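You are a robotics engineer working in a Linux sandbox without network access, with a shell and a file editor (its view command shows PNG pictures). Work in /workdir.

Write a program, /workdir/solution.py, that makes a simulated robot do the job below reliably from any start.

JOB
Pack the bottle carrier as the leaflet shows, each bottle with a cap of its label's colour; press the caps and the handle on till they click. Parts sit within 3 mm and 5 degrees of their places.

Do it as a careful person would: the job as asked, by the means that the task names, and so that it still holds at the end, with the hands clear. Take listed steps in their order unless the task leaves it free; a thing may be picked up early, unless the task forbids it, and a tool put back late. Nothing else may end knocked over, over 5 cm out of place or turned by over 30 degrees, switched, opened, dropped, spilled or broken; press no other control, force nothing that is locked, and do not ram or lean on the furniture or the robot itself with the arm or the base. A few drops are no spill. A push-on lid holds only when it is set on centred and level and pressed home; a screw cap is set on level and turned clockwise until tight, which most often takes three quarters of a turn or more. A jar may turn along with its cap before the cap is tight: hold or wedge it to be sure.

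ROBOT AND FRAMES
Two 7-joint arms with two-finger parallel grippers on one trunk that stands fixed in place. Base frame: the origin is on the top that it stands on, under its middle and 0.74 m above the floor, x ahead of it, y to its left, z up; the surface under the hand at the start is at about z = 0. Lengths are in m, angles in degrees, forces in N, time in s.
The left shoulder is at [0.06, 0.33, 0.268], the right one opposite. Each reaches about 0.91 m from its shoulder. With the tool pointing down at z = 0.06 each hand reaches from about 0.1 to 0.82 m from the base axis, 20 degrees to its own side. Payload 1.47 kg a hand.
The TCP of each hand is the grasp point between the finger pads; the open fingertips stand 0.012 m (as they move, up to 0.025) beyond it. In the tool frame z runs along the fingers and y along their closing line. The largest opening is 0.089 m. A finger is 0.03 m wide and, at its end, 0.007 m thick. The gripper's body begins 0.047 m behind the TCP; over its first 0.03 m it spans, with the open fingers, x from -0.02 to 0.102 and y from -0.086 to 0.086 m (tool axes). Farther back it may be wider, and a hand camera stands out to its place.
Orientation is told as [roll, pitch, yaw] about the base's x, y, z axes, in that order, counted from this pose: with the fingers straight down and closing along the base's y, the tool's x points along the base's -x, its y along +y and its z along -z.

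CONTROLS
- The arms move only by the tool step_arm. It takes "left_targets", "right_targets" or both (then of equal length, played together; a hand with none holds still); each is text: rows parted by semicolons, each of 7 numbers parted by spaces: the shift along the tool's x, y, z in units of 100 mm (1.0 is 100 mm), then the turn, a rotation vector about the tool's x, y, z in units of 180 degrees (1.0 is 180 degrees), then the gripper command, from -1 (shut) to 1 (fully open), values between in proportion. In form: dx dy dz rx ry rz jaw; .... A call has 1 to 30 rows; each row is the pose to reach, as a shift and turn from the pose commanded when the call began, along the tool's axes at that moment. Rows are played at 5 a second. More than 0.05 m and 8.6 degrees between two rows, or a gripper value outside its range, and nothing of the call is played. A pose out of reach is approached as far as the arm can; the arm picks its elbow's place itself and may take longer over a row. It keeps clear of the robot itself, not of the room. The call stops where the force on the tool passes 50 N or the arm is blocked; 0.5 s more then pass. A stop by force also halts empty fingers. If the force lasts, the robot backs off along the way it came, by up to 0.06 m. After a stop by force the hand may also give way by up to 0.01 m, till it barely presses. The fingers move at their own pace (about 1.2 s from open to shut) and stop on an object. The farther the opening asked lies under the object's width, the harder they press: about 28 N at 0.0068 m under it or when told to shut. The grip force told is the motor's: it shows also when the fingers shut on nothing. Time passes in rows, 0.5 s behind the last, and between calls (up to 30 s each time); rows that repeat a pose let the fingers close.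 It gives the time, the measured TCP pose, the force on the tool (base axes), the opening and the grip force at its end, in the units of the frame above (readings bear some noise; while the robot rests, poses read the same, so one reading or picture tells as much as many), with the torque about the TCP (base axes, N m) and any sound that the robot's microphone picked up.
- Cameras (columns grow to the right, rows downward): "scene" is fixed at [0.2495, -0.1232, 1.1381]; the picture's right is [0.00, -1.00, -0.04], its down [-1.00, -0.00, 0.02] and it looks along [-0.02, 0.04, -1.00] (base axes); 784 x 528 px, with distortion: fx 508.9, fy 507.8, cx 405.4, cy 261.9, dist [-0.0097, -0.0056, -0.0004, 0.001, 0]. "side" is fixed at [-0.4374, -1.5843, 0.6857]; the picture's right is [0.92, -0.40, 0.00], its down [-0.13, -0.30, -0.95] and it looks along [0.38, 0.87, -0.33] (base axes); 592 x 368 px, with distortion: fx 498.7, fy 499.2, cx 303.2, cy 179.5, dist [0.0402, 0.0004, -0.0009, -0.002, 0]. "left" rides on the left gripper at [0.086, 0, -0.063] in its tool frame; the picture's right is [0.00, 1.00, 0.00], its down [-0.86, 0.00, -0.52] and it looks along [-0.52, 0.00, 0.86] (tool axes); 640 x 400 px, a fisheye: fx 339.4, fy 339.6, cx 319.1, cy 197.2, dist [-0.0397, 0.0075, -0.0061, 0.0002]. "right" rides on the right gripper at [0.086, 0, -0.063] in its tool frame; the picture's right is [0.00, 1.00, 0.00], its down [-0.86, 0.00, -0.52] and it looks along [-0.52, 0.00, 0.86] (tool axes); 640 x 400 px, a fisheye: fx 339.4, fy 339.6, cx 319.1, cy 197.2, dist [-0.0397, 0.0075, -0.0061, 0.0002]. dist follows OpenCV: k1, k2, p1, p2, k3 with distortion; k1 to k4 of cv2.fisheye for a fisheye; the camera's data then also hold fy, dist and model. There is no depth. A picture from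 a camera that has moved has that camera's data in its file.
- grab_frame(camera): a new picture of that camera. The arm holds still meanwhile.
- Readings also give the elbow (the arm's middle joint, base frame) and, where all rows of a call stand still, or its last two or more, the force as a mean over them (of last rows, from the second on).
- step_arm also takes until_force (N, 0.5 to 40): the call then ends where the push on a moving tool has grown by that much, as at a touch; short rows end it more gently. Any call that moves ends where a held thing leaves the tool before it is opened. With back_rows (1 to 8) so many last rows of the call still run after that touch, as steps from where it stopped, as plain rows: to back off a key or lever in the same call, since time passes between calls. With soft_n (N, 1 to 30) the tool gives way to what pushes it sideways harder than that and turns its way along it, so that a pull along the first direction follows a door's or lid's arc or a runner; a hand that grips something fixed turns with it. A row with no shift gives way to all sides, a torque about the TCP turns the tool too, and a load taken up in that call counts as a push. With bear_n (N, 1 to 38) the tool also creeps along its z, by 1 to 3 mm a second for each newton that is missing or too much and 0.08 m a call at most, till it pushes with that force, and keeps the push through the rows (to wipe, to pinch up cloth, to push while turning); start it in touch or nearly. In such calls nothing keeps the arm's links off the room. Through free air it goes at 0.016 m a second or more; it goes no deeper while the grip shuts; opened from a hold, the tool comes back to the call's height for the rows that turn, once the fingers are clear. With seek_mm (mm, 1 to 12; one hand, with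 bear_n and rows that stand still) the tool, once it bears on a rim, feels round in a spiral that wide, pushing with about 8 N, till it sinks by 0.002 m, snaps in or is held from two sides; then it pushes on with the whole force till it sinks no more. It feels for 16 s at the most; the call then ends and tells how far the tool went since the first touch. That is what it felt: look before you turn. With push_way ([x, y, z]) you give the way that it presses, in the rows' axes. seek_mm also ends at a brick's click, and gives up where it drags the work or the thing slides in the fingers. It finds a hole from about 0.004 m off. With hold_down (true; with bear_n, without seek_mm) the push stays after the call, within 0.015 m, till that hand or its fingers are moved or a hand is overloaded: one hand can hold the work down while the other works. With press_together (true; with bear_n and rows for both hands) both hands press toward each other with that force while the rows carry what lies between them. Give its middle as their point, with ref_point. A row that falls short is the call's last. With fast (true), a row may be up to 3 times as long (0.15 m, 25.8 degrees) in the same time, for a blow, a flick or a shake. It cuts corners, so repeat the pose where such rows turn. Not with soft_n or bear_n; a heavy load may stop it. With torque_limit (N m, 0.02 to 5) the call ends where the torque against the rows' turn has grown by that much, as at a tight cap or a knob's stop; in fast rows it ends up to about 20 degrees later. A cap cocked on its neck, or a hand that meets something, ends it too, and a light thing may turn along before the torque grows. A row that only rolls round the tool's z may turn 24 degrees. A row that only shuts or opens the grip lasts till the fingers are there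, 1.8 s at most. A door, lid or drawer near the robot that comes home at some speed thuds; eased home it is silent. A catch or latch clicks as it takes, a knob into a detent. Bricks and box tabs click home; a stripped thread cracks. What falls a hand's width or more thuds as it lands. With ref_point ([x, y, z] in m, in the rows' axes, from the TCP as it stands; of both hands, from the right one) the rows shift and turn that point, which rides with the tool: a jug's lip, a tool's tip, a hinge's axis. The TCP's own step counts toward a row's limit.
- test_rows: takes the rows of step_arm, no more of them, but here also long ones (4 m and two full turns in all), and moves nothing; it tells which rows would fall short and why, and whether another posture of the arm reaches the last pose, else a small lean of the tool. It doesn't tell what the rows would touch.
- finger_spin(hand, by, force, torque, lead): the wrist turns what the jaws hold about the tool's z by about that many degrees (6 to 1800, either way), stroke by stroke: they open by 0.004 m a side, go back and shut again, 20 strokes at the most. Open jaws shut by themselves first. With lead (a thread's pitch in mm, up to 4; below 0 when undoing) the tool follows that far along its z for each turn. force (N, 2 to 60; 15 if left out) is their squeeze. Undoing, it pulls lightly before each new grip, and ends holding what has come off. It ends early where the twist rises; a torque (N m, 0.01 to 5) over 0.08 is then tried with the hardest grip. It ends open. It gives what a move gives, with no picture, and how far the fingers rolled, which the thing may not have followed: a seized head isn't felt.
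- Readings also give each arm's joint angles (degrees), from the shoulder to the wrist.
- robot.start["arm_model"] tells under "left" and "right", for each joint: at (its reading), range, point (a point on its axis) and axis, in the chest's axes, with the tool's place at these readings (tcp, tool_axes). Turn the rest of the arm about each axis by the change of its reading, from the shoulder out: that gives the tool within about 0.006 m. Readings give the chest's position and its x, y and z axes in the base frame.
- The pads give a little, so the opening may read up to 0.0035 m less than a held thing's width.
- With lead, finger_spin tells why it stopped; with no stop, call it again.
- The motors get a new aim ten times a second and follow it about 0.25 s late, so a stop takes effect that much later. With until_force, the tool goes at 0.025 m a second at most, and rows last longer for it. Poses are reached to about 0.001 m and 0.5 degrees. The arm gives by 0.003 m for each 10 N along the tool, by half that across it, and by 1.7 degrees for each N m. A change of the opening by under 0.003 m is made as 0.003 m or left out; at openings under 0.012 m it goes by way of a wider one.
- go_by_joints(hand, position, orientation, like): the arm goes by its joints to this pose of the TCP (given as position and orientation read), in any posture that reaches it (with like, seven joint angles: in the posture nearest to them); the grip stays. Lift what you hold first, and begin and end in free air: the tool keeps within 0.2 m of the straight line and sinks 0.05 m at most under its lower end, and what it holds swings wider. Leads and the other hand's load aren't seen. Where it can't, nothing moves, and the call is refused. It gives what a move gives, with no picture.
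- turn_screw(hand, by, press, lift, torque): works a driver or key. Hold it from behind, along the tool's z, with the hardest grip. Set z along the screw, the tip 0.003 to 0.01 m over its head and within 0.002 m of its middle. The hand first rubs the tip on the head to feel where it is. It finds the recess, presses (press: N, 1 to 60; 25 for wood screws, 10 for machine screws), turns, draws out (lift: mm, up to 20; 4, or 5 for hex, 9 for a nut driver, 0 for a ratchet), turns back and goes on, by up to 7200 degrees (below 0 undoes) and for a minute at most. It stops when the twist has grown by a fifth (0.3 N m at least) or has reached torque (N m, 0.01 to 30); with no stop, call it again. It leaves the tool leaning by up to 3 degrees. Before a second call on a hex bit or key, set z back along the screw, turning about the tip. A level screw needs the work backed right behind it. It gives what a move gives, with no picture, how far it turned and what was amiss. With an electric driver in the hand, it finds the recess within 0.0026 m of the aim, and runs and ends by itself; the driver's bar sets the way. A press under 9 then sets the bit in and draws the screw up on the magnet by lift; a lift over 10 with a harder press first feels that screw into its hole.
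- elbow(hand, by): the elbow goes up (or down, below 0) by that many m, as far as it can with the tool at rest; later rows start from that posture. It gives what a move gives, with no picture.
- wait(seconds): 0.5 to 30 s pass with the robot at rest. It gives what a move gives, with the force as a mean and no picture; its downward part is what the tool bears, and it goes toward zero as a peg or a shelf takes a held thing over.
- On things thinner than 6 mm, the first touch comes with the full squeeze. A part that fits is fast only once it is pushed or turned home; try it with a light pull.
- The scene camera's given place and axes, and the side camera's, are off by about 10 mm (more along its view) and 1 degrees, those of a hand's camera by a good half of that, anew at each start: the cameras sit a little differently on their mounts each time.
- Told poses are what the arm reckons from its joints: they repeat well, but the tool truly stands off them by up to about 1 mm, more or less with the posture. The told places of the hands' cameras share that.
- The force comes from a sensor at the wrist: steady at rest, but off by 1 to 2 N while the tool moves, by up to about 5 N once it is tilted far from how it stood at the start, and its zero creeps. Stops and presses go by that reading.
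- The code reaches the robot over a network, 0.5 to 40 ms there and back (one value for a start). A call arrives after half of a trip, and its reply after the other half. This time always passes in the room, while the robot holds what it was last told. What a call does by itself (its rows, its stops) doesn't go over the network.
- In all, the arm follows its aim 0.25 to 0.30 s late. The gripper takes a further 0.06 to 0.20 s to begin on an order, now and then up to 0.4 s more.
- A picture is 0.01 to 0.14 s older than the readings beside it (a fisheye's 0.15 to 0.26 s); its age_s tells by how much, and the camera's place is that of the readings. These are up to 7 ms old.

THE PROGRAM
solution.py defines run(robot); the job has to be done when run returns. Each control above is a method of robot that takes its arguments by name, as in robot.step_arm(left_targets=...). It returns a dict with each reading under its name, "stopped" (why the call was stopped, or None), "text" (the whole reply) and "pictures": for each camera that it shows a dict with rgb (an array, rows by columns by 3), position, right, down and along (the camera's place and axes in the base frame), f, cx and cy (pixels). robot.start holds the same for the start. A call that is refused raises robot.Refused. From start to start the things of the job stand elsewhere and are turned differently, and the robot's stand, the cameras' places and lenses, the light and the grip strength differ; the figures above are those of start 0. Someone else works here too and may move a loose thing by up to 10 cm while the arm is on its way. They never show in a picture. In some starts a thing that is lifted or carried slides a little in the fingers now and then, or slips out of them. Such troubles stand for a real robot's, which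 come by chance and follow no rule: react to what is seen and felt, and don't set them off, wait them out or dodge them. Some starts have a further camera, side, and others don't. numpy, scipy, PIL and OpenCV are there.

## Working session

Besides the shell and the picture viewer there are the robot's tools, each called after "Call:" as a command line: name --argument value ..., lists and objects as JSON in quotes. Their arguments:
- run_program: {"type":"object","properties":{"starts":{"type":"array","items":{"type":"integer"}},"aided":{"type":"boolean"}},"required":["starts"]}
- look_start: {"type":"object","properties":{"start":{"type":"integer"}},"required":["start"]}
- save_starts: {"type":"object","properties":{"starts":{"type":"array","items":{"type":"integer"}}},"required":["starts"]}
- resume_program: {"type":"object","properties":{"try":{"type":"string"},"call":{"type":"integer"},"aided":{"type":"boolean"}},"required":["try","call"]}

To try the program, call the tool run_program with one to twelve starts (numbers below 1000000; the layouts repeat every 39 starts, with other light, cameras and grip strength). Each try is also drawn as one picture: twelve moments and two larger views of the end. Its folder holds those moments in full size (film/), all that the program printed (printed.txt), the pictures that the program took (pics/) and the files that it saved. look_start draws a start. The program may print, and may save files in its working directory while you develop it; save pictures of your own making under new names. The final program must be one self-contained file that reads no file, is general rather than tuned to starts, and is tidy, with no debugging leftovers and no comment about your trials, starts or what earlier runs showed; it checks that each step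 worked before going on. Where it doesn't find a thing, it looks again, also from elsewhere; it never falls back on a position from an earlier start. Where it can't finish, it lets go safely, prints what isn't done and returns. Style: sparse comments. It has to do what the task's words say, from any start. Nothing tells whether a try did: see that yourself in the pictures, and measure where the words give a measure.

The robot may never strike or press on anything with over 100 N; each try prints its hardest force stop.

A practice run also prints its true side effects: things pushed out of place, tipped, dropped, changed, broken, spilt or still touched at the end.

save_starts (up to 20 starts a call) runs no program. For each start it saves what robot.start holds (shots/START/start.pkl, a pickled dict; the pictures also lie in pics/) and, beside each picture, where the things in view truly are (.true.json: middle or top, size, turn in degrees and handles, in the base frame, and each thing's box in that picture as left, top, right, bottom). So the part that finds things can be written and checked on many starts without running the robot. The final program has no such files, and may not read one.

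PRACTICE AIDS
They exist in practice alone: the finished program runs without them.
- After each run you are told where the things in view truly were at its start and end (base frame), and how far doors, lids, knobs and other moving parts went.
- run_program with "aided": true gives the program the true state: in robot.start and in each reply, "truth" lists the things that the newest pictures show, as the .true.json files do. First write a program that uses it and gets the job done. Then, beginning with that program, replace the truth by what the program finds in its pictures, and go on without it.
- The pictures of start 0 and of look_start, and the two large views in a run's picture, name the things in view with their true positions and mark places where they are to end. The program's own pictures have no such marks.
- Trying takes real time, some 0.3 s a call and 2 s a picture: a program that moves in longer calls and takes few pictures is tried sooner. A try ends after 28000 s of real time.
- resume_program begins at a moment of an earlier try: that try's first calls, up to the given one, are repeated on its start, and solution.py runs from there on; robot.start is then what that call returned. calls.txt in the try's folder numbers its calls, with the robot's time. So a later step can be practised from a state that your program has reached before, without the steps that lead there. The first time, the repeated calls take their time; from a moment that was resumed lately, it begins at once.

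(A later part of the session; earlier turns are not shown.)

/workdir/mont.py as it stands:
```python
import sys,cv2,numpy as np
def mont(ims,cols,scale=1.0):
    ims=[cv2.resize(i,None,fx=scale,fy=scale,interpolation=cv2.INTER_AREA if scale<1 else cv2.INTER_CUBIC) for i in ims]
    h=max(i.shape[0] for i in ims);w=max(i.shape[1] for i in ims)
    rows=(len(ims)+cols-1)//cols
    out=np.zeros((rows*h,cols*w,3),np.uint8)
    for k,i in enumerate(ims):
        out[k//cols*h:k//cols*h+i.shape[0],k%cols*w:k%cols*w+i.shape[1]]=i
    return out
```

```bash
cd /workdir; cut -c1-190 runs/021_start1/printed.txt | tail -45; cat dev.py sh.py t24.py t25.py
```

```text
[58 t76 p14]    elbow right 0.02026432570370723 [-0.032, -0.521, 0.4769]
[60 t77 p15] calibrate right [-3.77  6.47 -2.29 -0.36 -0.23  0.26] [ 202.52 -163.54    0.      0.      0.    169.8 ]
[64 t83 p16] see right ~han(344,172)31
[64 t83 p16] prepare None lea(521,-64) gbot(415,186) rcap(453,-207) rcap(429,-101) bcap(415,-150) bcap(491,-310) rac(347,-346) car(202,-164) rbot(165,-15) rbot(372,-33) bbot(248,173) bbot(28
[64 t83 p16] pack long divider
[68 t89 p17] go_over ===== long divider right lon(382,-329) [  0.34  -5.69   0.08 -57.22   0.  ]
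[72 t98 p18] measure long divider [-0.75 -0.07 -0.37 -0.04 -0.    0.05]
[75 t102 p18] grip 0 0.0049 26.1
[84 t115 p20] measure carrier [-0.38 -0.05 -0.58 -0.01 -0.04 -0.03]
[84 t115 p20] go_to_seat [  0.24  41.37   0.16 -51.58  -0.  ]
[86 t118 p20]    rim 0.0 at [ 0.34  5.64 64.37] rot [0.11 0.13 0.24] F [ 0.39 -0.44  1.7 ] M [-0.01  0.13  0.03]
[91 t122 p20]    near 3.0 at [ 0.85  3.91 63.78] rot [ 0.22  2.3  -0.26] F [-2.41 -1.25 10.5 ] M [-0.1  -0.1  -0.05]
[94 t125 p20]    near 0.0 at [-0.1   0.05 58.71] rot [ 0.22  2.8  -0.16] F [0.38 0.17 0.1 ] M [ 0.02  0.04 -0.  ]
[96 t126 p20]    far 3.0 at [ 1.56  4.25 62.3 ] rot [ 0.25  3.2  -1.16] F [2.42 0.13 3.7 ] M [-0.01  0.3   0.  ]
[98 t128 p20]    far 0.0 at [ 0.78 -0.4  58.78] rot [-0.29  2.6   0.05] F [ 0.13 -0.18 -0.4 ] M [ 0.    0.03 -0.01]
[100 t130 p20]    down 1.2 at [-0.04 -0.14 30.57] rot [0.01 0.1  0.05] F [-0.2  -0.04 -0.3 ] M [-0.01 -0.02 -0.01]
[101 t131 p20] grip 0.013000000000000001 0.0128 0.2
[105 t137 p20] grip 0 0.0 22.5
[108 t146 p20]    height 2.0
[108 t146 p20] pack short divider
[112 t152 p21] go_over ===== short divider right sho(310,-366) [  0.27 -13.52   0.08 -49.2  -20.  ]
[116 t161 p22] measure short divider [-0.94 -0.07 -0.19 -0.02  0.    0.38]
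[119 t165 p22] grip 0 0.0049 26.0
[128 t180 p24] measure carrier [-0.31 -0.64 -0.06  0.01 -0.03  0.01]
[128 t180 p24] go_to_seat [  0.24  58.28   0.16  21.44 -20.1 ]
[130 t183 p24]    rim 0.0 at [ 0.12  4.9  64.14] rot [-0.16  0.11  0.13] F [-0.35  0.24  0.1 ] M [-0.03  0.04  0.01]
[135 t187 p24]    near 3.0 at [ 0.75  3.69 63.64] rot [0.12 3.9  0.13] F [-2.54  0.55 11.5 ] M [0.08 0.08 0.  ]
[138 t189 p24]    near 0.0 at [-0.79  0.18 60.01] rot [0.03 4.   0.16] F [ 0.3   0.05 -0.2 ] M [-0.01  0.05  0.01]
[140 t190 p24]    far 3.0 at [ 1.42  2.27 63.89] rot [-0.01  4.5  -1.4 ] F [ 0.47 -0.93  7.2 ] M [-0.08  0.35  0.  ]
[142 t192 p24]    far 0.0 at [ 0.81  0.24 60.05] rot [-0.06  4.    0.1 ] F [-0.09  0.49 -0.1 ] M [ 0.07 -0.02 -0.03]
[144 t196 p24]    down 1.2 at [ 0.24 -0.24  4.91] rot [-0.16  0.2   0.03] F [-0.2  -0.04 -0.1 ] M [ 0.1  -0.01 -0.02]
[145 t197 p24] grip 0.013000000000000001 0.0128 0.2
[149 t203 p24] grip 0 0.0 22.4
[152 t212 p24]    height 2.6
[152 t212 p24] pack short divider
[156 t217 p25] go_over ===== short divider right sho(347,-350) [  0.3   -8.     0.08 -54.49   0.  ]
[160 t226 p26] measure short divider [-2.49  0.07 -0.25 -0.02 -0.    0.05]
[163 t230 p26] grip 0 0.0049 26.3
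[166 t235 p26]    heard thud
short divider: the right arm stopped: stopped in row 15 (right hand): the held thing left the tool; the commanded pose is now the measured one
[166 t235 p26] pack short divider
short divider: the short divider left the fingers
[170 t238 p27] pack short divider
short divider: no hand can take the short divider
[170 t238 p27] end cpu 18
import glob,pickle,sys,time
exec(''.join(open(f).read() for f in sorted(glob.glob('/workdir/src/[a-y]_*.py'))))
from mont import mont
def load(run,h,mount=None):
    L=pickle.load(open(glob.glob(f'/workdir/runs/{run}*/log.pkl')[0],'rb'));out=[];last=None;cmd=None
    mount=mount or Guess(np.eye(4),(0.006,)*3+(0.6,)*3)
    for n,k,r in L:
        if n=='grab_frame':
            if h in r['pictures']:
                s=Shot(r['pictures'][h],mount,h if h in HANDS else None,read_pose(last,h) if h in HANDS else None,last.get(h+'_finger_gap',0));s.rgb=r['pictures'][h]['rgb'].astype(np.float32);s.read=last;s.cmd=cmd;out.append(s)
        else:
            last=r
            if 'cmd' in r: cmd=pose(*r['cmd'])
    return out
def bgr(s,sc=1,gamma=0.75):
    im=(255*(s.rgb[...,::-1]/255)**gamma).astype(np.uint8)
    return cv2.resize(im,None,fx=sc,fy=sc,interpolation=cv2.INTER_CUBIC) if sc!=1 else im.copy()
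def dots(im,uv,sc,col):
    for u in uv:
        if np.all(abs(u)<5000): cv2.circle(im,tuple(np.round(((u+0.5)*sc-0.5)*16).astype(int)),12,col,-1,cv2.LINE_AA,4)
np.set_printoptions(suppress=True,precision=2,linewidth=200)
def rect(s,O,A,B,ar,br,res=0.00025,step=0.01,gamma=0.7):
    a=np.arange(ar[0],ar[1],res);b=np.arange(br[1],br[0],-res)
    P=np.array(O)+a[None,:,None]*np.array(A)+b[:,None,None]*np.array(B)
    uv=s.project(P).astype(np.float32)
    im=cv2.remap(bgr(s,1,gamma),uv[...,0],uv[...,1],cv2.INTER_CUBIC)
    if not step: return im
    ov=im.copy()
    for v in np.arange(np.ceil(ar[0]/step),ar[1]/step)*step:
        x=int(round((v-ar[0])/res));cv2.line(ov,(x,0),(x,im.shape[0]),(255,255,0),1);cv2.putText(im,'%d'%round(v*1e3),(x+1,10),0,0.35,(0,255,255))
    for v in np.arange(np.ceil(br[0]/step),br[1]/step)*step:
        y=int(round((br[1]-v)/res));cv2.line(ov,(0,y),(im.shape[1],y),(255,255,0),1);cv2.putText(im,'%d'%round(v*1e3),(0,y-1),0,0.35,(0,255,255))
    return cv2.addWeighted(im,0.75,ov,0.25,0)

import json
def start_shot(k,cam):
    st=pickle.load(open(f'/workdir/shots/{k}/start.pkl','rb'));hand=cam if cam in HANDS else None
    s=Shot(st['pictures'][cam],Guess(np.eye(4),(0.004,)*3+(0.5,)*3 if hand else (0.01,0.01,0.015,1,1,1)),hand,read_pose(st,cam) if hand else None,st.get(cam+'_finger_gap',0))
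    s.rgb=st['pictures'][cam]['rgb'].astype(np.float32);s.st=st
    s.truth={}
    for c in st['pictures']:
        for t in json.load(open(f'/workdir/shots/{k}/pics/000_{c}.true.json'))['things']: s.truth[(t['name'],*t['centre'])]=t
    s.truth=list(s.truth.values())
    return s
def classes(s):
    col=dict(table=(70,70,70),red=(0,0,255),blue=(255,80,0),green=(0,255,0),wood=(0,170,230),paper=(255,255,255))
    return np.clip(sum(s.looks[k][...,None]*np.array(c) for k,c in col.items()),0,255).astype(np.uint8)
def overlay(s,views,sc=1.5,reach=2.5,im=None):
    im=bgr(s,sc) if im is None else im
    for sh,th,ot in views:
        if sh is not s: continue
        X,out,e,tr=edges_of(s,th,ot,reach)
        dots(im,s.pixel(X),sc,(0,0,255));dots(im,e[tr>0.5],sc,(255,255,0))
    return im
def pv(T): v=to_vec(T);return np.r_[v[:3]*1e3,np.degrees(v[3:])].round(2)
def sd(g): v=np.sqrt(np.diag(g.cover));return np.r_[v[:3]*1e3,np.degrees(v[3:])].round(2)

def saved(run,n):
    d=pickle.load(open(glob.glob(f'/workdir/runs/{int(run):03d}_*/s{n:03d}.pkl')[0],'rb'))
    rgb=cv2.imdecode(d['png'],1)[...,::-1]
    s=Shot({**d['pic'],'rgb':rgb},Guess(d['mount'],(0.001,)*3+(0.1,)*3),d['hand'],d['tool'],d['gap']);s.rgb=rgb.astype(np.float32)
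    w=World();w.slots=d['slots'];w.due=d['due'];w.things=[w.model(k,c).at(T) for k,c,T in d['things']];w.packed+=[Thing(k,c,T) for k,c,T in d["packed"]]
    load=d['load'] and Thing(*d['load'],hand=d['hand'])
    return s,w,load
def show(run,ns,name='v/a.png',sc=1.0,cols=2,draw=True):
    ims=[]
    for n in ns:
        s,w,load=saved(run,n);al=w.around(s,load);im=bgr(s,sc)
        if draw:
            for t in al:
                try: X=outline_of(s,t,al)[0];dots(im,s.pixel(X),sc,(255,255,0) if not t.hand else (255,0,255))
                except Exception as e: pass
        cv2.putText(im,str(n),(5,20),0,0.7,(255,255,255),2);ims.append(im)
    while len(ims)%cols: ims.append(0*ims[0])
    cv2.imwrite(name,np.vstack([np.hstack(ims[i:i+cols]) for i in range(0,len(ims),cols)]))
from dev import *
a=sys.argv; ns=[int(x) for x in a[2:] if x.isdigit()]
show(a[1],ns,sc=2 if len(ns)==1 else 1.5 if len(ns)<=2 else 1,cols=1 if len(ns)<=2 else 2,draw='raw' not in a)
from dev import *
run=int(sys.argv[1])
for f in sorted(glob.glob(f'runs/{run:03d}_*/s[0-9]*.pkl')):
    n=int(f[-7:-4]); s,w,load=saved(run,n)
    for c in w.all('carrier'):
        o=w.around(s,load,c); t=c.at(c.T); ok=settle(s,t,o); print(n,ok,np.array(sight_of(s,t,o)),round(t.merit,2),len(outline_of(s,t,o)[0]),pv(t.T)[[0,1,5]])
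from dev import *
run=int(sys.argv[1]); ims=[]
for n in map(int,sys.argv[2:]):
    s,w,load=saved(run,n)
    c=w.one('carrier'); o=w.around(s,load,c); t=c.at(c.T); ok=settle(s,t,o)
    X,out,e,tr=edges_of(s,t,o,2); miss=((s.pixel(X)-e)*out).sum(1); print(n,ok,tr.mean(),(tr>0.3).mean(),(abs(miss)<1.2).mean(),np.percentile(miss[tr>0.3],[5,25,50,75,95]))
    im=bgr(s,2)
    for u,m,k in zip(s.pixel(X),miss,tr): dots(im,[u],2,(0,255,0) if k>0.5 and abs(m)<1.2 else (0,255,255) if k>0.5 else (0,0,255))
    ims.append(im)
cv2.imwrite('v/a.png',np.vstack(ims))
```

```bash
cd /workdir; sed -i "s#d=pickle.load(open(glob.glob(f'/workdir/runs/{int(run):03d}_\*/s{n:03d}.pkl')\[0\],'rb'))#d=pickle.load(open(rundir(run)+f'/s{n:03d}.pkl','rb'))#" dev.py
cat >> dev.py <<'E'
def rundir(run):
    a=str(run).split('.'); return glob.glob(f'/workdir/runs/{int(a[0]):03d}_'+(f'start{a[1]}' if len(a)>1 else '*'))[0]
E
sed -i "s/run=int(sys.argv\[1\])/run=sys.argv[1]/; s#f'runs/{run:03d}_\*/s\[0-9\]\*.pkl'#rundir(run)+'/s[0-9]*.pkl'#" t24.py t25.py
cut -c1-170 runs/021_start0/printed.txt | sed -n 8,50p; python sh.py 21.0 22 23 24 25
```

```text
[21 t29 p7] see left ~gbot(196,-65)24 ~gbot(119,-92)24 ~bcap(174,-263)25
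[25 t33 p8] see left ~gcap(184,-473)11 ~rcap(230,-405)11 ~rcap(168,-370)25
[29 t37 p9] see left ~bbot(111,91)22
[30 t37 p9]    test_rows left hand would fall short: row 25, 26, 27 (row 25: the arm would meet the robot's body; short by 0.0 m and 63.0 degrees; another posture of the 
[31 t37 p9]    test_rows left hand would fall short: row 25, 26, 27 (row 25: joint 7 at its end (1 is at the shoulder); short by 0.001 m and 55.0 degrees; another posture
[32 t37 p9]    test_rows left hand would fall short: row 25, 26, 27, 28, 29, 30 (row 25: the arm would meet the robot's body; short by 0.0 m and 65.0 degrees; another pos
[36 t44 p10] see left ~rac(393,-390)9 ~rbot(64,209)22
[36 t44 p10] calibrate left [-2.64  1.28  3.75 -1.18  0.65 -0.42] [ 332.35 -140.06    0.      0.      0.    114.85]
[41 t60 p10]    elbow right 0.03293481043263047 [-0.0481, -0.329, 0.5452]
[47 t65 p12] see right ~rcap(164,-374)10
[55 t73 p14] calibrate right [-2.94  1.55  1.1   0.05 -0.3  -0.12] [ 331.94 -140.76    0.      0.      0.    114.95]
[59 t78 p15] prepare None lea(440,-85) car(331,-141) rac(394,-385) rbot(227,317) bbot(234,79) gcap(183,-476) rcap(228,-408) bcap(300,-447) han(362,113) gcap(373,-472) gbo
[59 t78 p15] pack long divider
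[63 t85 p16] go_over ===== long divider right lon(434,-385) [  0.38 -12.9    0.08 -77.09  30.  ]
[67 t95 p17] measure long divider [-0.71 -0.12  0.08 -0.   -0.    0.35]
[70 t99 p17] grip 0 0.0048 27.1
[72 t101 p17]    test_rows right hand would fall short: row 25, 26, 27, 28, 29, 30 (row 25: the arm would meet the robot's body; short by 0.001 m and 42.0 degrees; anothe
[80 t112 p19] measure carrier [-0.44  0.13 -0.21 -0.   -0.04 -0.  ]
[80 t112 p19] go_to_seat [  0.33  29.61   0.16 -94.67  30.  ]
[82 t115 p19]    rim 0.0 at [-0.2   5.19 64.29] rot [0.09 0.04 0.01] F [-0.1   0.27  1.1 ] M [-0.04  0.04 -0.02]
[85 t117 p19]    near 3.0 at [-0.6   4.   63.58] rot [0.   2.2  0.06] F [ 0.29 -0.57  7.1 ] M [-0.03 -0.32 -0.02]
[88 t120 p19]    near 0.0 at [-0.8   0.02 60.13] rot [-0.18  2.7   0.16] F [-0.04 -0.31 -0.1 ] M [ 0.04 -0.01  0.03]
[90 t121 p19]    far 3.0 at [-0.28  3.7  63.08] rot [-0.06  3.2  -1.19] F [ 1.42 -1.21  3.9 ] M [-0.05  0.31  0.09]
[92 t123 p19]    far 0.0 at [ 0.64  0.09 60.06] rot [ 0.18  2.6  -0.05] F [ 0.01 -0.22 -0.1 ] M [ 0.02 -0.01  0.02]
[94 t126 p19]    down 1.2 at [-0.31 -0.16 31.56] rot [ 0.17  0.3  -0.04] F [-0.32  0.26  0.  ] M [-0.   -0.03  0.02]
[95 t127 p19] grip 0.013000000000000001 0.0127 0.0
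[99 t133 p19] grip 0 0.0 23.1
[102 t143 p19]    height 2.1
[102 t143 p19] pack short divider
[106 t148 p20] go_over ===== short divider right sho(354,-385) [  0.31 -16.32   0.08 -74.11 -20.  ]
[110 t158 p21] measure short divider [-1.42 -0.12 -0.02  0.02  0.    0.4 ]
[113 t162 p21] grip 0 0.0048 26.4
[122 t176 p23] measure carrier [ 0.05 -0.52  0.02 -0.03 -0.02  0.  ]
[122 t176 p23] go_to_seat [  0.37  37.78   0.16 -13.05 -20.  ]
[124 t179 p23]    rim 0.0 at [ 0.11  5.19 64.01] rot [ 0.31 -0.33  0.06] F [0.31 0.19 0.6 ] M [ 0.04  0.   -0.01]
[128 t183 p23]    near 3.0 at [ 0.09  2.86 63.77] rot [-0.07  4.2   0.1 ] F [-2.17 -0.88  9.  ] M [-0.06  0.09 -0.01]
[132 t186 p23]    near 0.0 at [-0.06 -0.   63.69] rot [-0.16  4.1   0.04] F [-2.07 -1.14  8.1 ] M [-0.07  0.01 -0.01]
[137 t190 p23]    near 0.5 at [-0.45  1.46 63.57] rot [-0.07  4.2   0.1 ] F [-2.36 -0.35  7.7 ] M [-0.05  0.03  0.01]
[140 t192 p23]    near -0.5 at [ 0.37 -0.35 63.37] rot [-0.07  4.2   0.1 ] F [-2.42  0.01  7.8 ] M [-0.09  0.01  0.02]
[143 t195 p23]    near 0.0 at [ 0.08  0.46 63.37] rot [0.11 4.2  0.13] F [-2.44  0.46  8.7 ] M [0.05 0.04 0.01]
[146 t197 p23]    near 1.0 at [ 0.06  0.89 63.17] rot [-0.07  4.2   0.1 ] F [-0.95  0.1   6.6 ] M [ 0.03 -0.03 -0.01]
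[151 t201 p23]    near -1.0 at [-0.13 -0.23 62.97] rot [-0.07  4.2   0.1 ] F [-2.41 -0.44  7.8 ] M [-0.04  0.05 -0.  ]
[156 t205 p23]    near 0.5 at [-0.62 -0.06 62.95] rot [-0.07  4.3   0.1 ] F [-2.32 -0.48  7.  ] M [-0.02  0.05  0.  ]
```

View /workdir/v/a.png

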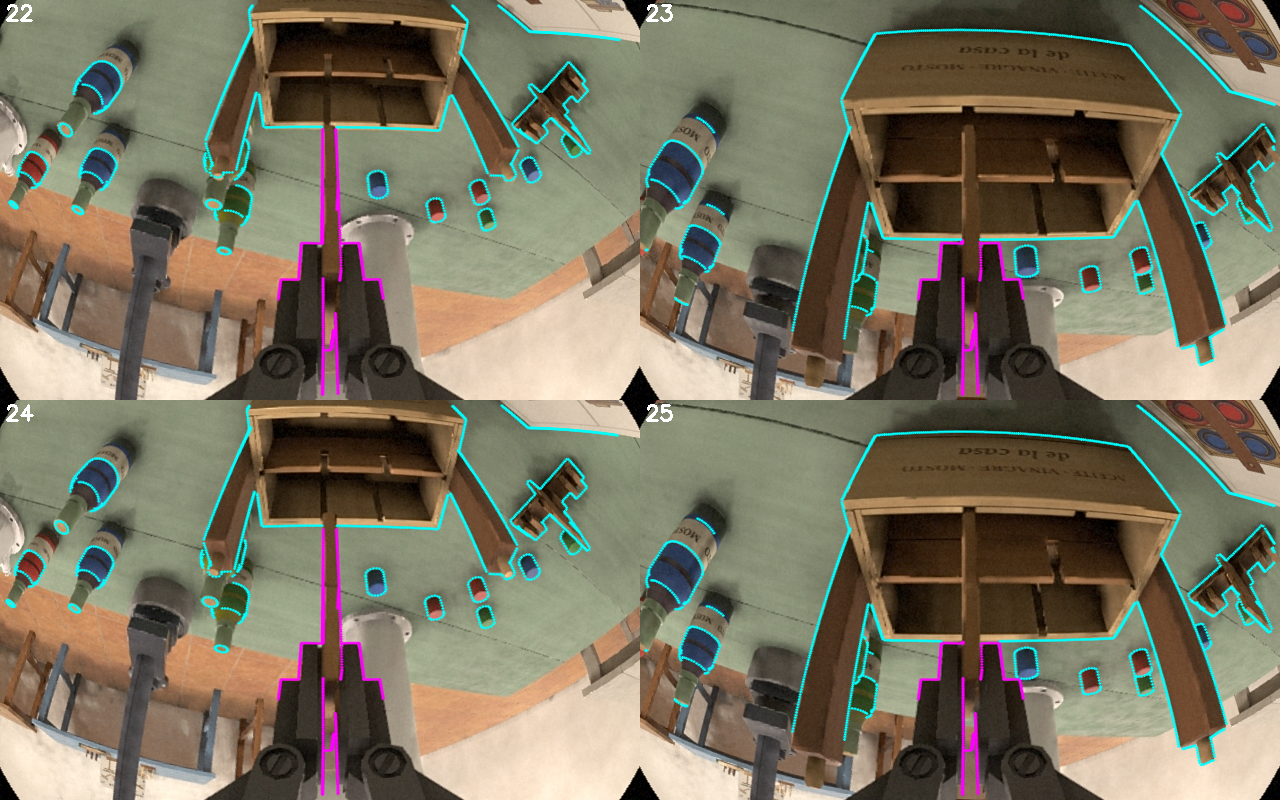

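```bash
cd /workdir; for k in 2 3 4 5; do echo "== $k"; grep -E "near|far |measure (short|long)" runs/021_start$k/printed.txt | grep -v " 3.0 at" | cut -c1-140; done; echo; grep -E "pack |check_load|push|heard|height|: " runs/021_start2/printed.txt | sed -n 8,200p | cut -c1-120
```

```text
== 2
[73 t100 p17] measure long divider [-1.19 -0.25 -0.3  -0.02 -0.   -0.05]
[93 t125 p19]    near 0.0 at [-0.22  0.2  59.66] rot [0.11 2.7  0.  ] F [-0.4 -0.1  0.2] M [-0.    0.03  0.  ]
[97 t128 p19]    far 0.0 at [ 0.6   0.4  61.09] rot [0.11 2.9  0.  ] F [-0.   0.1  0.1] M [-0.02 -0.02  0.02]
[115 t162 p21] measure short divider [-0.37 -0.13 -0.17 -0.   -0.   -0.03]
[136 t186 p23]    near 0.0 at [-0.66 -0.07 60.28] rot [0.02 4.1  0.21] F [-0.1 -0.  -0.1] M [-0.    0.02 -0.01]
[140 t189 p23]    far 0.0 at [ 0.59  0.35 60.09] rot [ 0.12  4.1  -0.03] F [-0.21  0.6   0.  ] M [ 0.05  0.   -0.04]
[158 t226 p25] measure short divider [-0.38  0.25 -0.27 -0.01 -0.   -0.08]
[178 t250 p27]    near 0.0 at [-1.   -0.21 60.17] rot [-0.04  4.    0.22] F [-0.2  0.2  0.1] M [-0.01  0.01 -0.  ]
[182 t253 p27]    far 0.0 at [ 0.76 -0.36 60.86] rot [-0.21  3.9  -0.21] F [ 0.1 -0.3  0.4] M [-0.03 -0.01  0.04]
== 3
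[61 t100 p17] measure long divider [-1.    0.01  0.03 -0.    0.    0.15]
[86 t132 p19]    near 0.0 at [-0.48  0.03 60.27] rot [0.17 2.8  0.05] F [0.3  0.48 0.1 ] M [-0.07  0.04 -0.03]
[90 t135 p19]    far 0.0 at [ 0.72 -0.17 60.94] rot [-0.18  2.9   0.06] F [ 0.17 -0.27  0.3 ] M [0.04 0.06 0.02]
[108 t167 p21] measure short divider [-1.96  0.   -0.02  0.   -0.    0.02]
[130 t194 p23]    near 0.0 at [-1.01 -0.32 59.43] rot [-0.2   4.1   0.04] F [-0.22  0.05 -0.1 ] M [-0.02 -0.01  0.01]
[134 t197 p23]    far 0.0 at [ 0.27  0.54 60.34] rot [-0.01  4.1  -0.14] F [-0.2  -0.05  0.9 ] M [ 0.   -0.09 -0.01]
[152 t230 p25] measure short divider [-1.67 -0.42  0.1   0.   -0.    0.18]
[174 t256 p27]    near 0.0 at [ 0.72 -0.76 63.78] rot [-0.02  4.1   0.15] F [-3.08 -0.    9.8 ] M [-0.06  0.03  0.02]
[177 t258 p27]    near 0.5 at [ 0.93  0.83 63.78] rot [-0.11  4.1   0.18] F [-2.92 -0.69  9.9 ] M [-0.04  0.02 -0.02]
[182 t262 p27]    near -0.5 at [ 0.42 -1.35 63.48] rot [-0.11  4.1   0.18] F [-2.   -0.67  7.6 ] M [-0.02  0.05 -0.02]
[185 t264 p27]    near 0.0 at [ 0.46  0.31 63.38] rot [-0.02  4.1   0.15] F [-2.11  0.22  7.  ] M [-0.02  0.03  0.01]
[189 t267 p27]    near 1.0 at [-0.58  0.64 60.33] rot [-0.02  4.3   0.15] F [-0.56 -0.23  0.8 ] M [-0.02  0.05 -0.  ]
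[193 t270 p27]    far 0.0 at [ 1.21  0.28 60.48] rot [-0.11  4.1   0.28] F [ 0.16 -0.68  0.6 ] M [0.02 0.04 0.01]
== 4
[73 t116 p18] measure long divider [-1.46  0.15 -0.02 -0.01  0.   -0.12]
[94 t141 p20]    near 0.0 at [-0.26 -0.02 59.93] rot [ 0.07  2.6  -0.02] F [0.  0.1 0.1] M [0. 0. 0.]
[98 t144 p20]    far 0.0 at [ 1.2   0.07 59.61] rot [-0.02  2.5  -0.06] F [-0.1  0.   0.5] M [-0.01  0.1  -0.01]
[100 t146 p20]    far 0.8 at [ 0.51  0.29 59.91] rot [-0.02  2.5  -0.06] F [ 0.2 -0.   0.2] M [-0.03  0.02  0.01]
[119 t186 p22] measure short divider [-0.59  0.39  0.04 -0.   -0.   -0.03]
[140 t212 p24]    near 0.0 at [-0.56  0.4  60.13] rot [-0.09  4.    0.02] F [-0.2  0.3 -0.2] M [-0.06 -0.01  0.02]
[144 t215 p24]    far 0.0 at [ 0.97  0.26 60.07] rot [0.27 4.   0.17] F [-0.99  0.91  0.5 ] M [ 0.09 -0.1  -0.04]
[164 t253 p26] measure short divider [-0.68  0.56  0.09  0.   -0.    0.04]
[185 t280 p28]    near 0.0 at [-0.5   0.23 59.89] rot [0.02 4.1  0.05] F [ 0.19 -0.3   0.2 ] M [ 0.04  0.02 -0.01]
[189 t283 p28]    far 0.0 at [ 2.15 -0.36 60.3 ] rot [-0.08  4.1   0.09] F [-0.11 -0.5  -0.  ] M [-0.09  0.    0.08]
== 5
[71 t106 p17] measure long divider [-2.15 -0.34 -0.12  0.01  0.   -0.06]
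[94 t134 p19]    near 0.0 at [-1.09  0.23 59.91] rot [ 0.02  2.9  -0.07] F [-0.1  -0.09  0.3 ] M [0.   0.01 0.  ]
[98 t137 p19]    far 0.0 at [ 0.32  0.37 60.38] rot [ 0.11  2.6  -0.12] F [ 0.29 -0.21  0.1 ] M [-0.04  0.01  0.03]
[119 t180 p21] measure short divider [-0.62  0.34 -0.25  0.02 -0.   -0.52]
[142 t206 p23]    near 0.0 at [-0.18  0.46 59.71] rot [-0.06  4.2   0.14] F [-0.  -0.1  0. ] M [ 0.01 -0.   -0.02]
[146 t209 p23]    far 0.0 at [ 1.28 -0.44 60.24] rot [-0.07  4.1   0.34] F [-0.14 -0.79  0.2 ] M [-0.01 -0.02 -0.04]
[164 t240 p25] measure short divider [-1.43  0.27 -0.24  0.   -0.    0.13]
[188 t267 p27]    near 0.0 at [-0.56 -0.04 59.68] rot [-0.19  4.2   0.14] F [-0.19  0.11 -0.1 ] M [-0.   -0.01  0.01]
[192 t270 p27]    far 0.0 at [ 0.79 -0.67 60.31] rot [-0.18  4.1   0.04] F [ 0.02  0.4  -0.1 ] M [-0.03  0.02  0.  ]

[30 t36 p8]    test_rows left hand would fall short: row 9, 10, 11 (row 9: the arm would meet the other arm; short by 0.
[60 t80 p14]    test_rows right hand would fall short: row 29 (row 29: joint 7 at its end (1 is at the shoulder); short 
[61 t80 p14]    test_rows right hand would fall short: row 28, 29, 30 (row 28: joint 7 at its end (1 is at the shoulder)
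[65 t87 p15] pack long divider
[107 t149 p19]    height 2.4
[107 t149 p19] pack short divider
[150 t211 p23]    height 2.6
[150 t211 p23] pack short divider
[192 t274 p27]    height 2.3
[192 t274 p27] pack green bottle
[208 t300 p30] check_load 0.69 [ 19.97   0.28 127.88  -0.04   9.69   0.  ] 0.0187
[212 t307 p31] check_load 0.67 [ 20.11   0.26 127.21  -0.12   9.57   0.01] 0.0187
[215 t314 p31]    push 0.0 at [-0.15 -0.5   1.4 ] rot [-0.24  0.03 -0.21] F [0.1  0.03 0.6 ] M [-0.02 -0.02 -0.01]
[217 t317 p31] pack green bottle
[218 t317 p31]    test_rows right hand would fall short: row 18 (row 18: the arm would meet the other arm; short by 0.20
[219 t317 p31]    test_rows right hand would fall short: row 18 (row 18: the arm would meet the other arm; short by 0.16
[235 t342 p34] check_load 0.69 [ -0.86  -0.05 130.05   0.02  -0.72  -0.  ] 0.0187
[239 t349 p35] check_load 0.63 [ -0.16  -0.32 129.6    0.23  -0.22   0.  ] 0.0187
[242 t356 p35]    push 0.0 at [0.19 0.09 1.2 ] rot [ 0.12 -0.08 -0.21] F [-0.42 -0.15 -0.1 ] M [-0.02 -0.05  0.01]
[244 t358 p35] pack red bottle
[260 t382 p38] check_load 0.6 [  0.51   0.28 128.74  -0.14   0.13  -0.  ] 0.0187
[264 t389 p39] check_load 0.58 [  0.6    0.2  128.22  -0.15   0.    -0.  ] 0.0187
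[267 t396 p39]    push 0.0 at [-0.05 -0.54  1.66] rot [-0.16  0.15 -0.05] F [-0.15  0.17  0.2 ] M [ 0.   -0.04  0.  ]
[269 t399 p39] pack red bottle
[286 t424 p42] check_load 0.7 [  0.73  -0.36 130.05   0.02   0.1   -0.  ] 0.0187
[290 t431 p43] check_load 0.65 [  0.66  -0.52 129.3    0.04  -0.3   -0.  ] 0.0187
[293 t438 p43]    push 0.0 at [ 0.32 -0.12  1.6 ] rot [ 0.03 -0.07  0.23] F [-0.  -0.  -0.1] M [-0.   -0.   -0.02]
[295 t441 p43] pack blue bottle
[311 t460 p46] check_load 0.82 [  0.33  -0.07 129.89  -0.07  -0.09   0.  ] 0.0187
[315 t468 p47] check_load 0.74 [  0.4    0.17 130.3   -0.25   0.11  -0.  ] 0.0187
[318 t474 p47]    push 0.0 at [ 0.53 -0.59  0.34] rot [-0.22 -0.2   0.11] F [ 0.14  0.04 -0.  ] M [-0.01  0.02  0.01]
[320 t478 p47] pack blue bottle
[336 t500 p50] check_load 0.78 [  1.03   0.38 127.85  -0.13  -0.19   0.  ] 0.0187
[340 t507 p51] check_load 0.75 [  0.82   0.5  128.6   -0.2   -0.02  -0.  ] 0.0187
[343 t514 p51]    push 0.0 at [0.1  0.26 1.48] rot [0.2  0.03 0.13] F [0.19 0.05 0.2 ] M [-0.02  0.02  0.  ]
[345 t517 p51] pack green cap
[362 t546 p54] check_load 0.7 [ 3.06 -0.   33.26  0.01  9.54 -0.  ] 0.0239
[366 t550 p55] check_load 0.95 [ 2.55  0.01 33.79  0.03  8.86 -0.  ] 0.0239
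[369 t555 p55]    push 0.0 at [-0.28  0.01  0.44] rot [-0.17  0.04  0.21] F [ 0.1  -0.02  1.5 ] M [0.01 0.03 0.  ]
[370 t558 p55]    heard snap
[372 t561 p55] pack green cap
[388 t589 p58] check_load 0.59 [ 7.38 -0.01 32.17  0.01 19.03 -0.  ] 0.0236
[392 t593 p59] check_load 0.56 [ 7.53 -0.07 32.2  -0.   19.26  0.  ] 0.0236
[395 t598 p59]    push 0.0 at [-0.15  0.09  0.69] rot [-0.2  -0.05 -0.08] F [-0.06 -0.5   1.2 ] M [ 0.03  0.   -0.01]
[396 t600 p59]    heard snap
[398 t603 p59] pack red cap
[416 t632 p62] check_load 0.5 [-0.54  0.2  34.16 -0.01 -0.14  0.  ] 0.0239
[420 t637 p63] check_load 0.42 [-0.47  0.22 34.06 -0.01 -0.23  0.  ] 0.0239
[423 t642 p63]    push 0.0 at [ 0.6  -0.3   0.36] rot [-0.02 -0.04  0.26] F [-0.44 -0.1   0.9 ] M [ 0.01 -0.01 -0.01]
[424 t645 p63]    heard snap
[426 t647 p63] pack red cap
[442 t673 p66] check_load 0.37 [-2.26 -0.1  34.89  0.01 -0.54  0.  ] 0.0232
[446 t677 p67] check_load 0.37 [-1.9   0.06 34.67 -0.01 -0.41 -0.  ] 0.0232
[449 t682 p67]    push 0.0 at [ 0.92 -0.15  0.61] rot [-0.02 -0.09  0.05] F [-0.43  0.28  0.5 ] M [-0.01  0.01 -0.01]
[457 t696 p67]    heard snap
[459 t698 p67]    height 2.1
[459 t698 p67] pack blue cap
[475 t726 p70] check_load 0.58 [ 0.39 -0.07 32.97  0.01 -0.31 -0.  ] 0.0236
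[479 t731 p71] check_load 0.71 [ 0.42 -0.07 32.89  0.01 -0.9  -0.  ] 0.0236
[482 t736 p71]    push 0.0 at [-0.58 -0.17  1.33] rot [0.23 0.22 0.05] F [ 0.46 -0.22  1.4 ] M [ 0.04 -0.01 -0.01]
[483 t739 p71]    heard snap
[485 t741 p71] pack blue cap
[501 t767 p74] check_load 0.52 [ 4.02 -0.02 32.7   0.01  9.59 -0.  ] 0.0239
[505 t771 p75] check_load 0.46 [ 3.87 -0.17 32.86  0.03  9.55 -0.  ] 0.0239
[508 t776 p75]    push 0.0 at [-0.6  -0.44  1.2 ] rot [ 0.05 -0.07 -0.11] F [0.14 0.14 0.9 ] M [ 0.04  0.01 -0.02]
[509 t778 p75]    heard snap
[511 t780 p75] pack handle
[528 t807 p78] check_load 0.29 [-0.11 -0.   27.26 -0.    0.21  0.  ] 0.0239
[532 t810 p79] check_load 0.27 [-0.11 -0.   27.26 -0.    0.21  0.  ] 0.0239
[534 t812 p79]    push 0.0 at [-0.56 -0.24 13.08] rot [0.   0.11 0.27] F [-0.5  -0.01  1.2 ] M [-0.01 -0.05 -0.01]
[537 t815 p79]    push 1.0 at [ 0.93  0.38 11.48] rot [0.   0.11 0.27] F [ 1.2  -0.08 -0.6 ] M [-0.01 -0.08  0.  ]
[540 t817 p79]    push 0.0 at [-0.58  0.86 12.68] rot [0.   0.11 0.27] F [ 0.  -0.   1.1] M [-0.02 -0.    0.01]
[543 t820 p79]    push -1.0 at [-2.01  0.24 12.68] rot [0.   0.21 0.27] F [-0.2  0.2  0.5] M [-0.03 -0.01 -0.01]
[546 t823 p79]    push -0.0 at [-1.5  -1.05 12.58] rot [0.   0.21 0.27] F [-0.5  -0.01  0.5 ] M [ 0.02 -0.09 -0.01]
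[550 t827 p79]    push 2.0 at [1.08 0.23 1.08] rot [0.1  0.21 0.17] F [ 0.01 -0.4   1.  ] M [ 0.09 -0.01 -0.01]
[551 t830 p79]    heard snap
```

```bash
cd /workdir; tail -32 runs/021_start5/printed.txt | cut -c1-150; python sh.py 21.2 76 77 78 79 raw; cp v/a.png v/b.png; python sh.py 21.5 79 80 81 82
```

```text
[564 t863 p80] measure handle [ 0.26 -0.19  0.76 -0.   -0.01 -0.  ]
[567 t867 p80] grip 0 0.0241 27.8
[571 t873 p80]    elbow left 0.019419069529028832 [-0.0471, 0.3919, 0.5391]
[573 t874 p81] check_load 0.45 [ 0.1   0.01 28.47  0.   -0.64 -0.05] 0.0241
[575 t880 p82] see None +car(243,76)
[579 t887 p83] check_load 0.46 [ 0.17 -0.06 28.86 -0.   -0.26 -0.02] 0.0241
[581 t892 p84] see None +car(243,76)
[585 t899 p85] check_load 0.46 [ 0.22 -0.07 28.85 -0.   -0.01  0.  ] 0.0241
[587 t905 p86] see None +car(243,76)
[591 t912 p87] check_load 0.45 [ 0.19 -0.03 28.74 -0.   -0.16 -0.02] 0.0241
handle: the carrier was not found where it was looked for
[591 t912 p87] pack handle
[593 t919 p88] see None +car(243,76)
[597 t926 p89] check_load 0.44 [ 0.14 -0.02 28.58 -0.   -0.36 -0.03] 0.0241
[599 t931 p90] see None +car(243,76)
[603 t938 p91] check_load 0.47 [ 0.2  -0.07 28.92 -0.   -0.06  0.01] 0.0241
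[605 t944 p92] see None +car(243,76)
[609 t951 p93] check_load 0.44 [ 0.08  0.   28.35  0.   -0.69 -0.04] 0.0241
[611 t957 p94] see None +car(243,76)
[615 t964 p95] check_load 0.46 [ 0.17 -0.03 28.91 -0.   -0.16 -0.04] 0.0241
handle: the carrier was not found where it was looked for
[615 t964 p95] pack handle
[617 t970 p96] see None +car(243,76)
[621 t976 p97] check_load 0.43 [ 0.1  -0.01 28.61  0.   -0.52 -0.04] 0.0241
[623 t982 p98] see None +car(243,76)
[627 t989 p99] check_load 0.46 [ 0.2  -0.04 28.85 -0.   -0.01 -0.02] 0.0241
[629 t996 p100] see None +car(243,76)
[633 t1003 p101] check_load 0.45 [ 0.2  -0.04 28.8  -0.   -0.03 -0.02] 0.0241
[635 t1009 p102] see None +car(243,76)
[639 t1016 p103] check_load 0.45 [ 0.2  -0.04 28.9  -0.   -0.02 -0.01] 0.0241
handle: the carrier was not found where it was looked for
[639 t1016 p103] end cpu 76Traceback (most recent call last):
  File "/workdir/sh.py", line 3, in <module>
    show(a[1],ns,sc=2 if len(ns)==1 else 1.5 if len(ns)<=2 else 1,cols=1 if len(ns)<=2 else 2,draw='raw' not in a)
    ~~~~^^^^^^^^^^^^^^^^^^^^^^^^^^^^^^^^^^^^^^^^^^^^^^^^^^^^^^^^^^^^^^^^^^^^^^^^^^^^^^^^^^^^^^^^^^^^^^^^^^^^^^^^^^
  File "/workdir/dev.py", line 68, in show
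    s,w,load=saved(run,n);al=w.around(s,load);im=bgr(s,sc)
             ~~~~~^^^^^^^
  File "/workdir/dev.py", line 59, in saved
    d=pickle.load(open(rundir(run)+f'/s{n:03d}.pkl','rb'))
                  ~~~~^^^^^^^^^^^^^^^^^^^^^^^^^^^^^^^^^^^
FileNotFoundError: [Errno 2] No such file or directory: '/workdir/runs/021_start5/s082.pkl'
```

View /workdir/v/b.png

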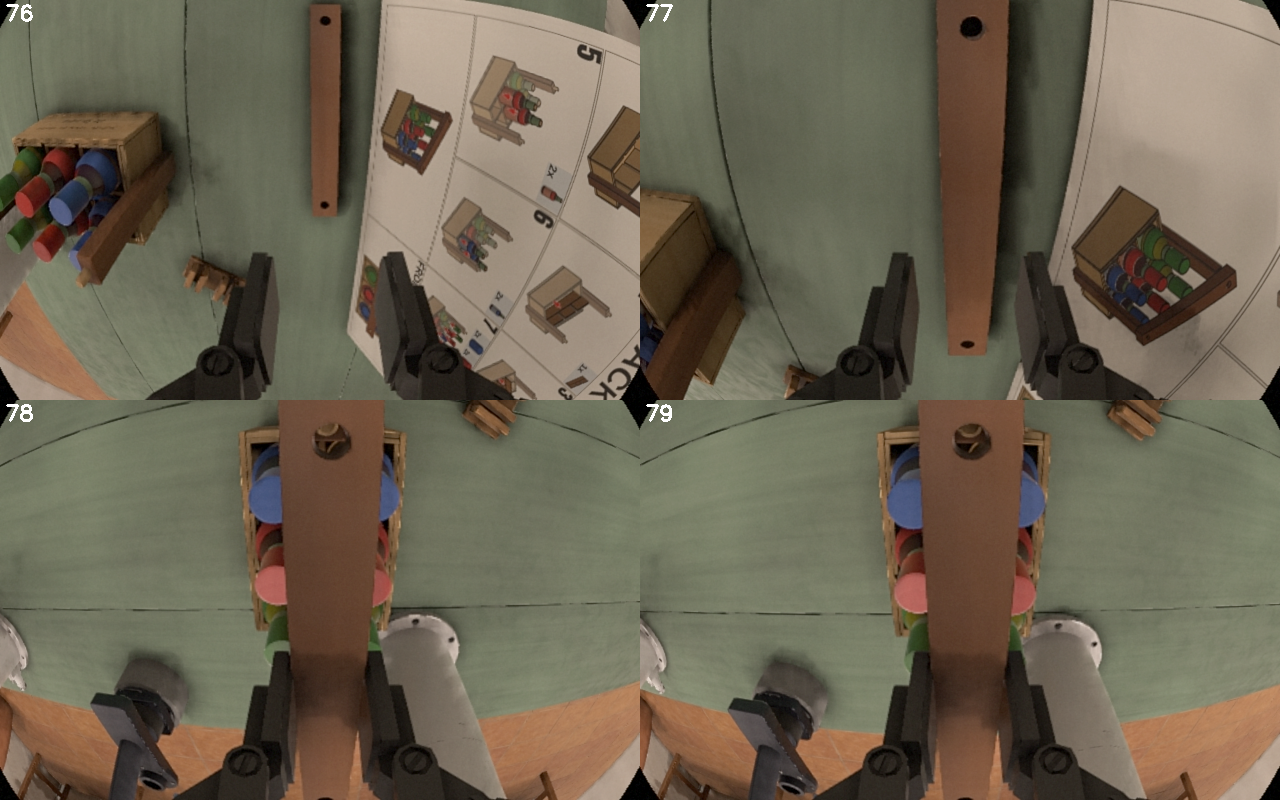

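View /workdir/v/a.png

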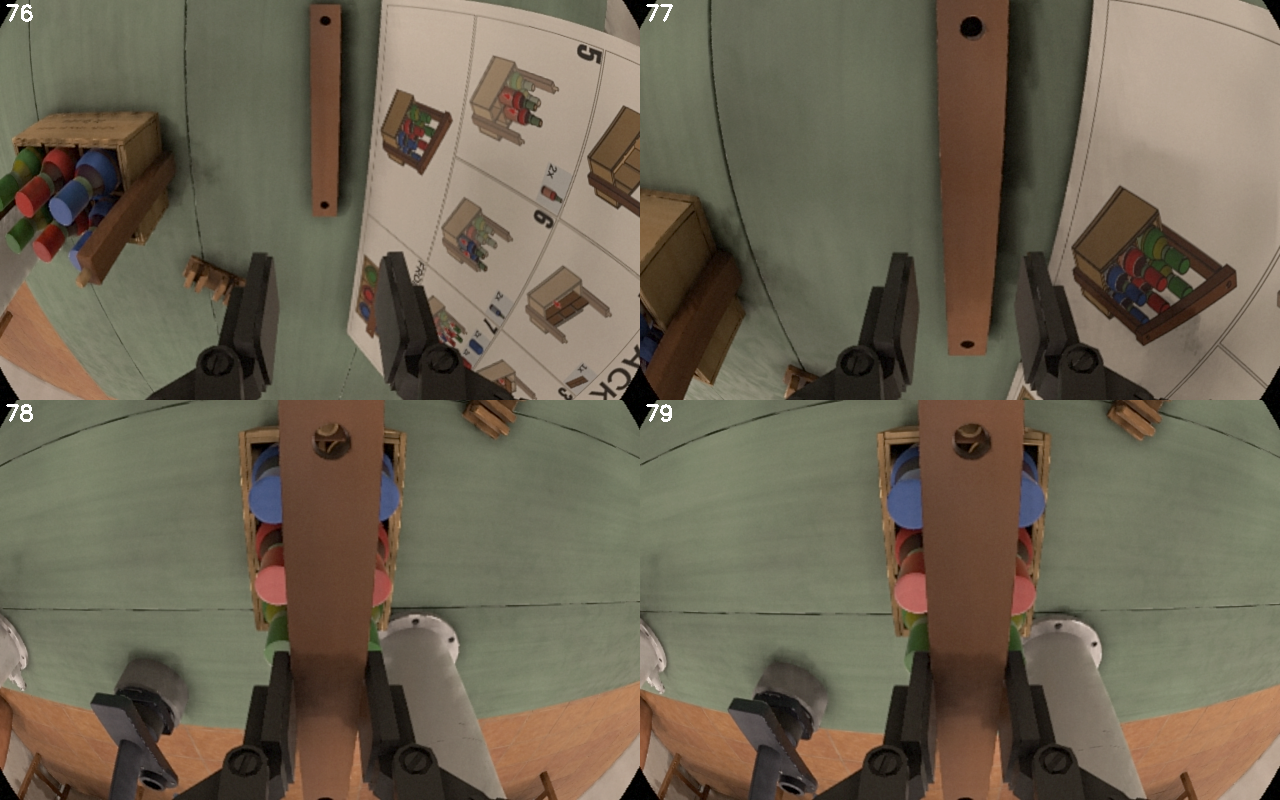

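```bash
cd /workdir; ls runs/021_start2/film | head -20; tail -8 runs/021_start2/calls.txt | cut -c1-250; python - <<'E'
from PIL import Image
im=Image.open('/workdir/runs/021_start2/film.png'); print(im.size)
E
```

```text
00_0s.png
01_34s.png
02_61s.png
03_99s.png
04_147s.png
05_188s.png
06_272s.png
07_341s.png
08_476s.png
09_661s.png
10_734s.png
11_837s.png
547 823.4 s step_arm
548 824.1 s step_arm
549 826.1 s step_arm
550 827.3 s step_arm
551 830.1 s step_arm
552 831.3 s step_arm
553 832.0 s step_arm
554 837.0 s step_arm
(1280, 1000)
```

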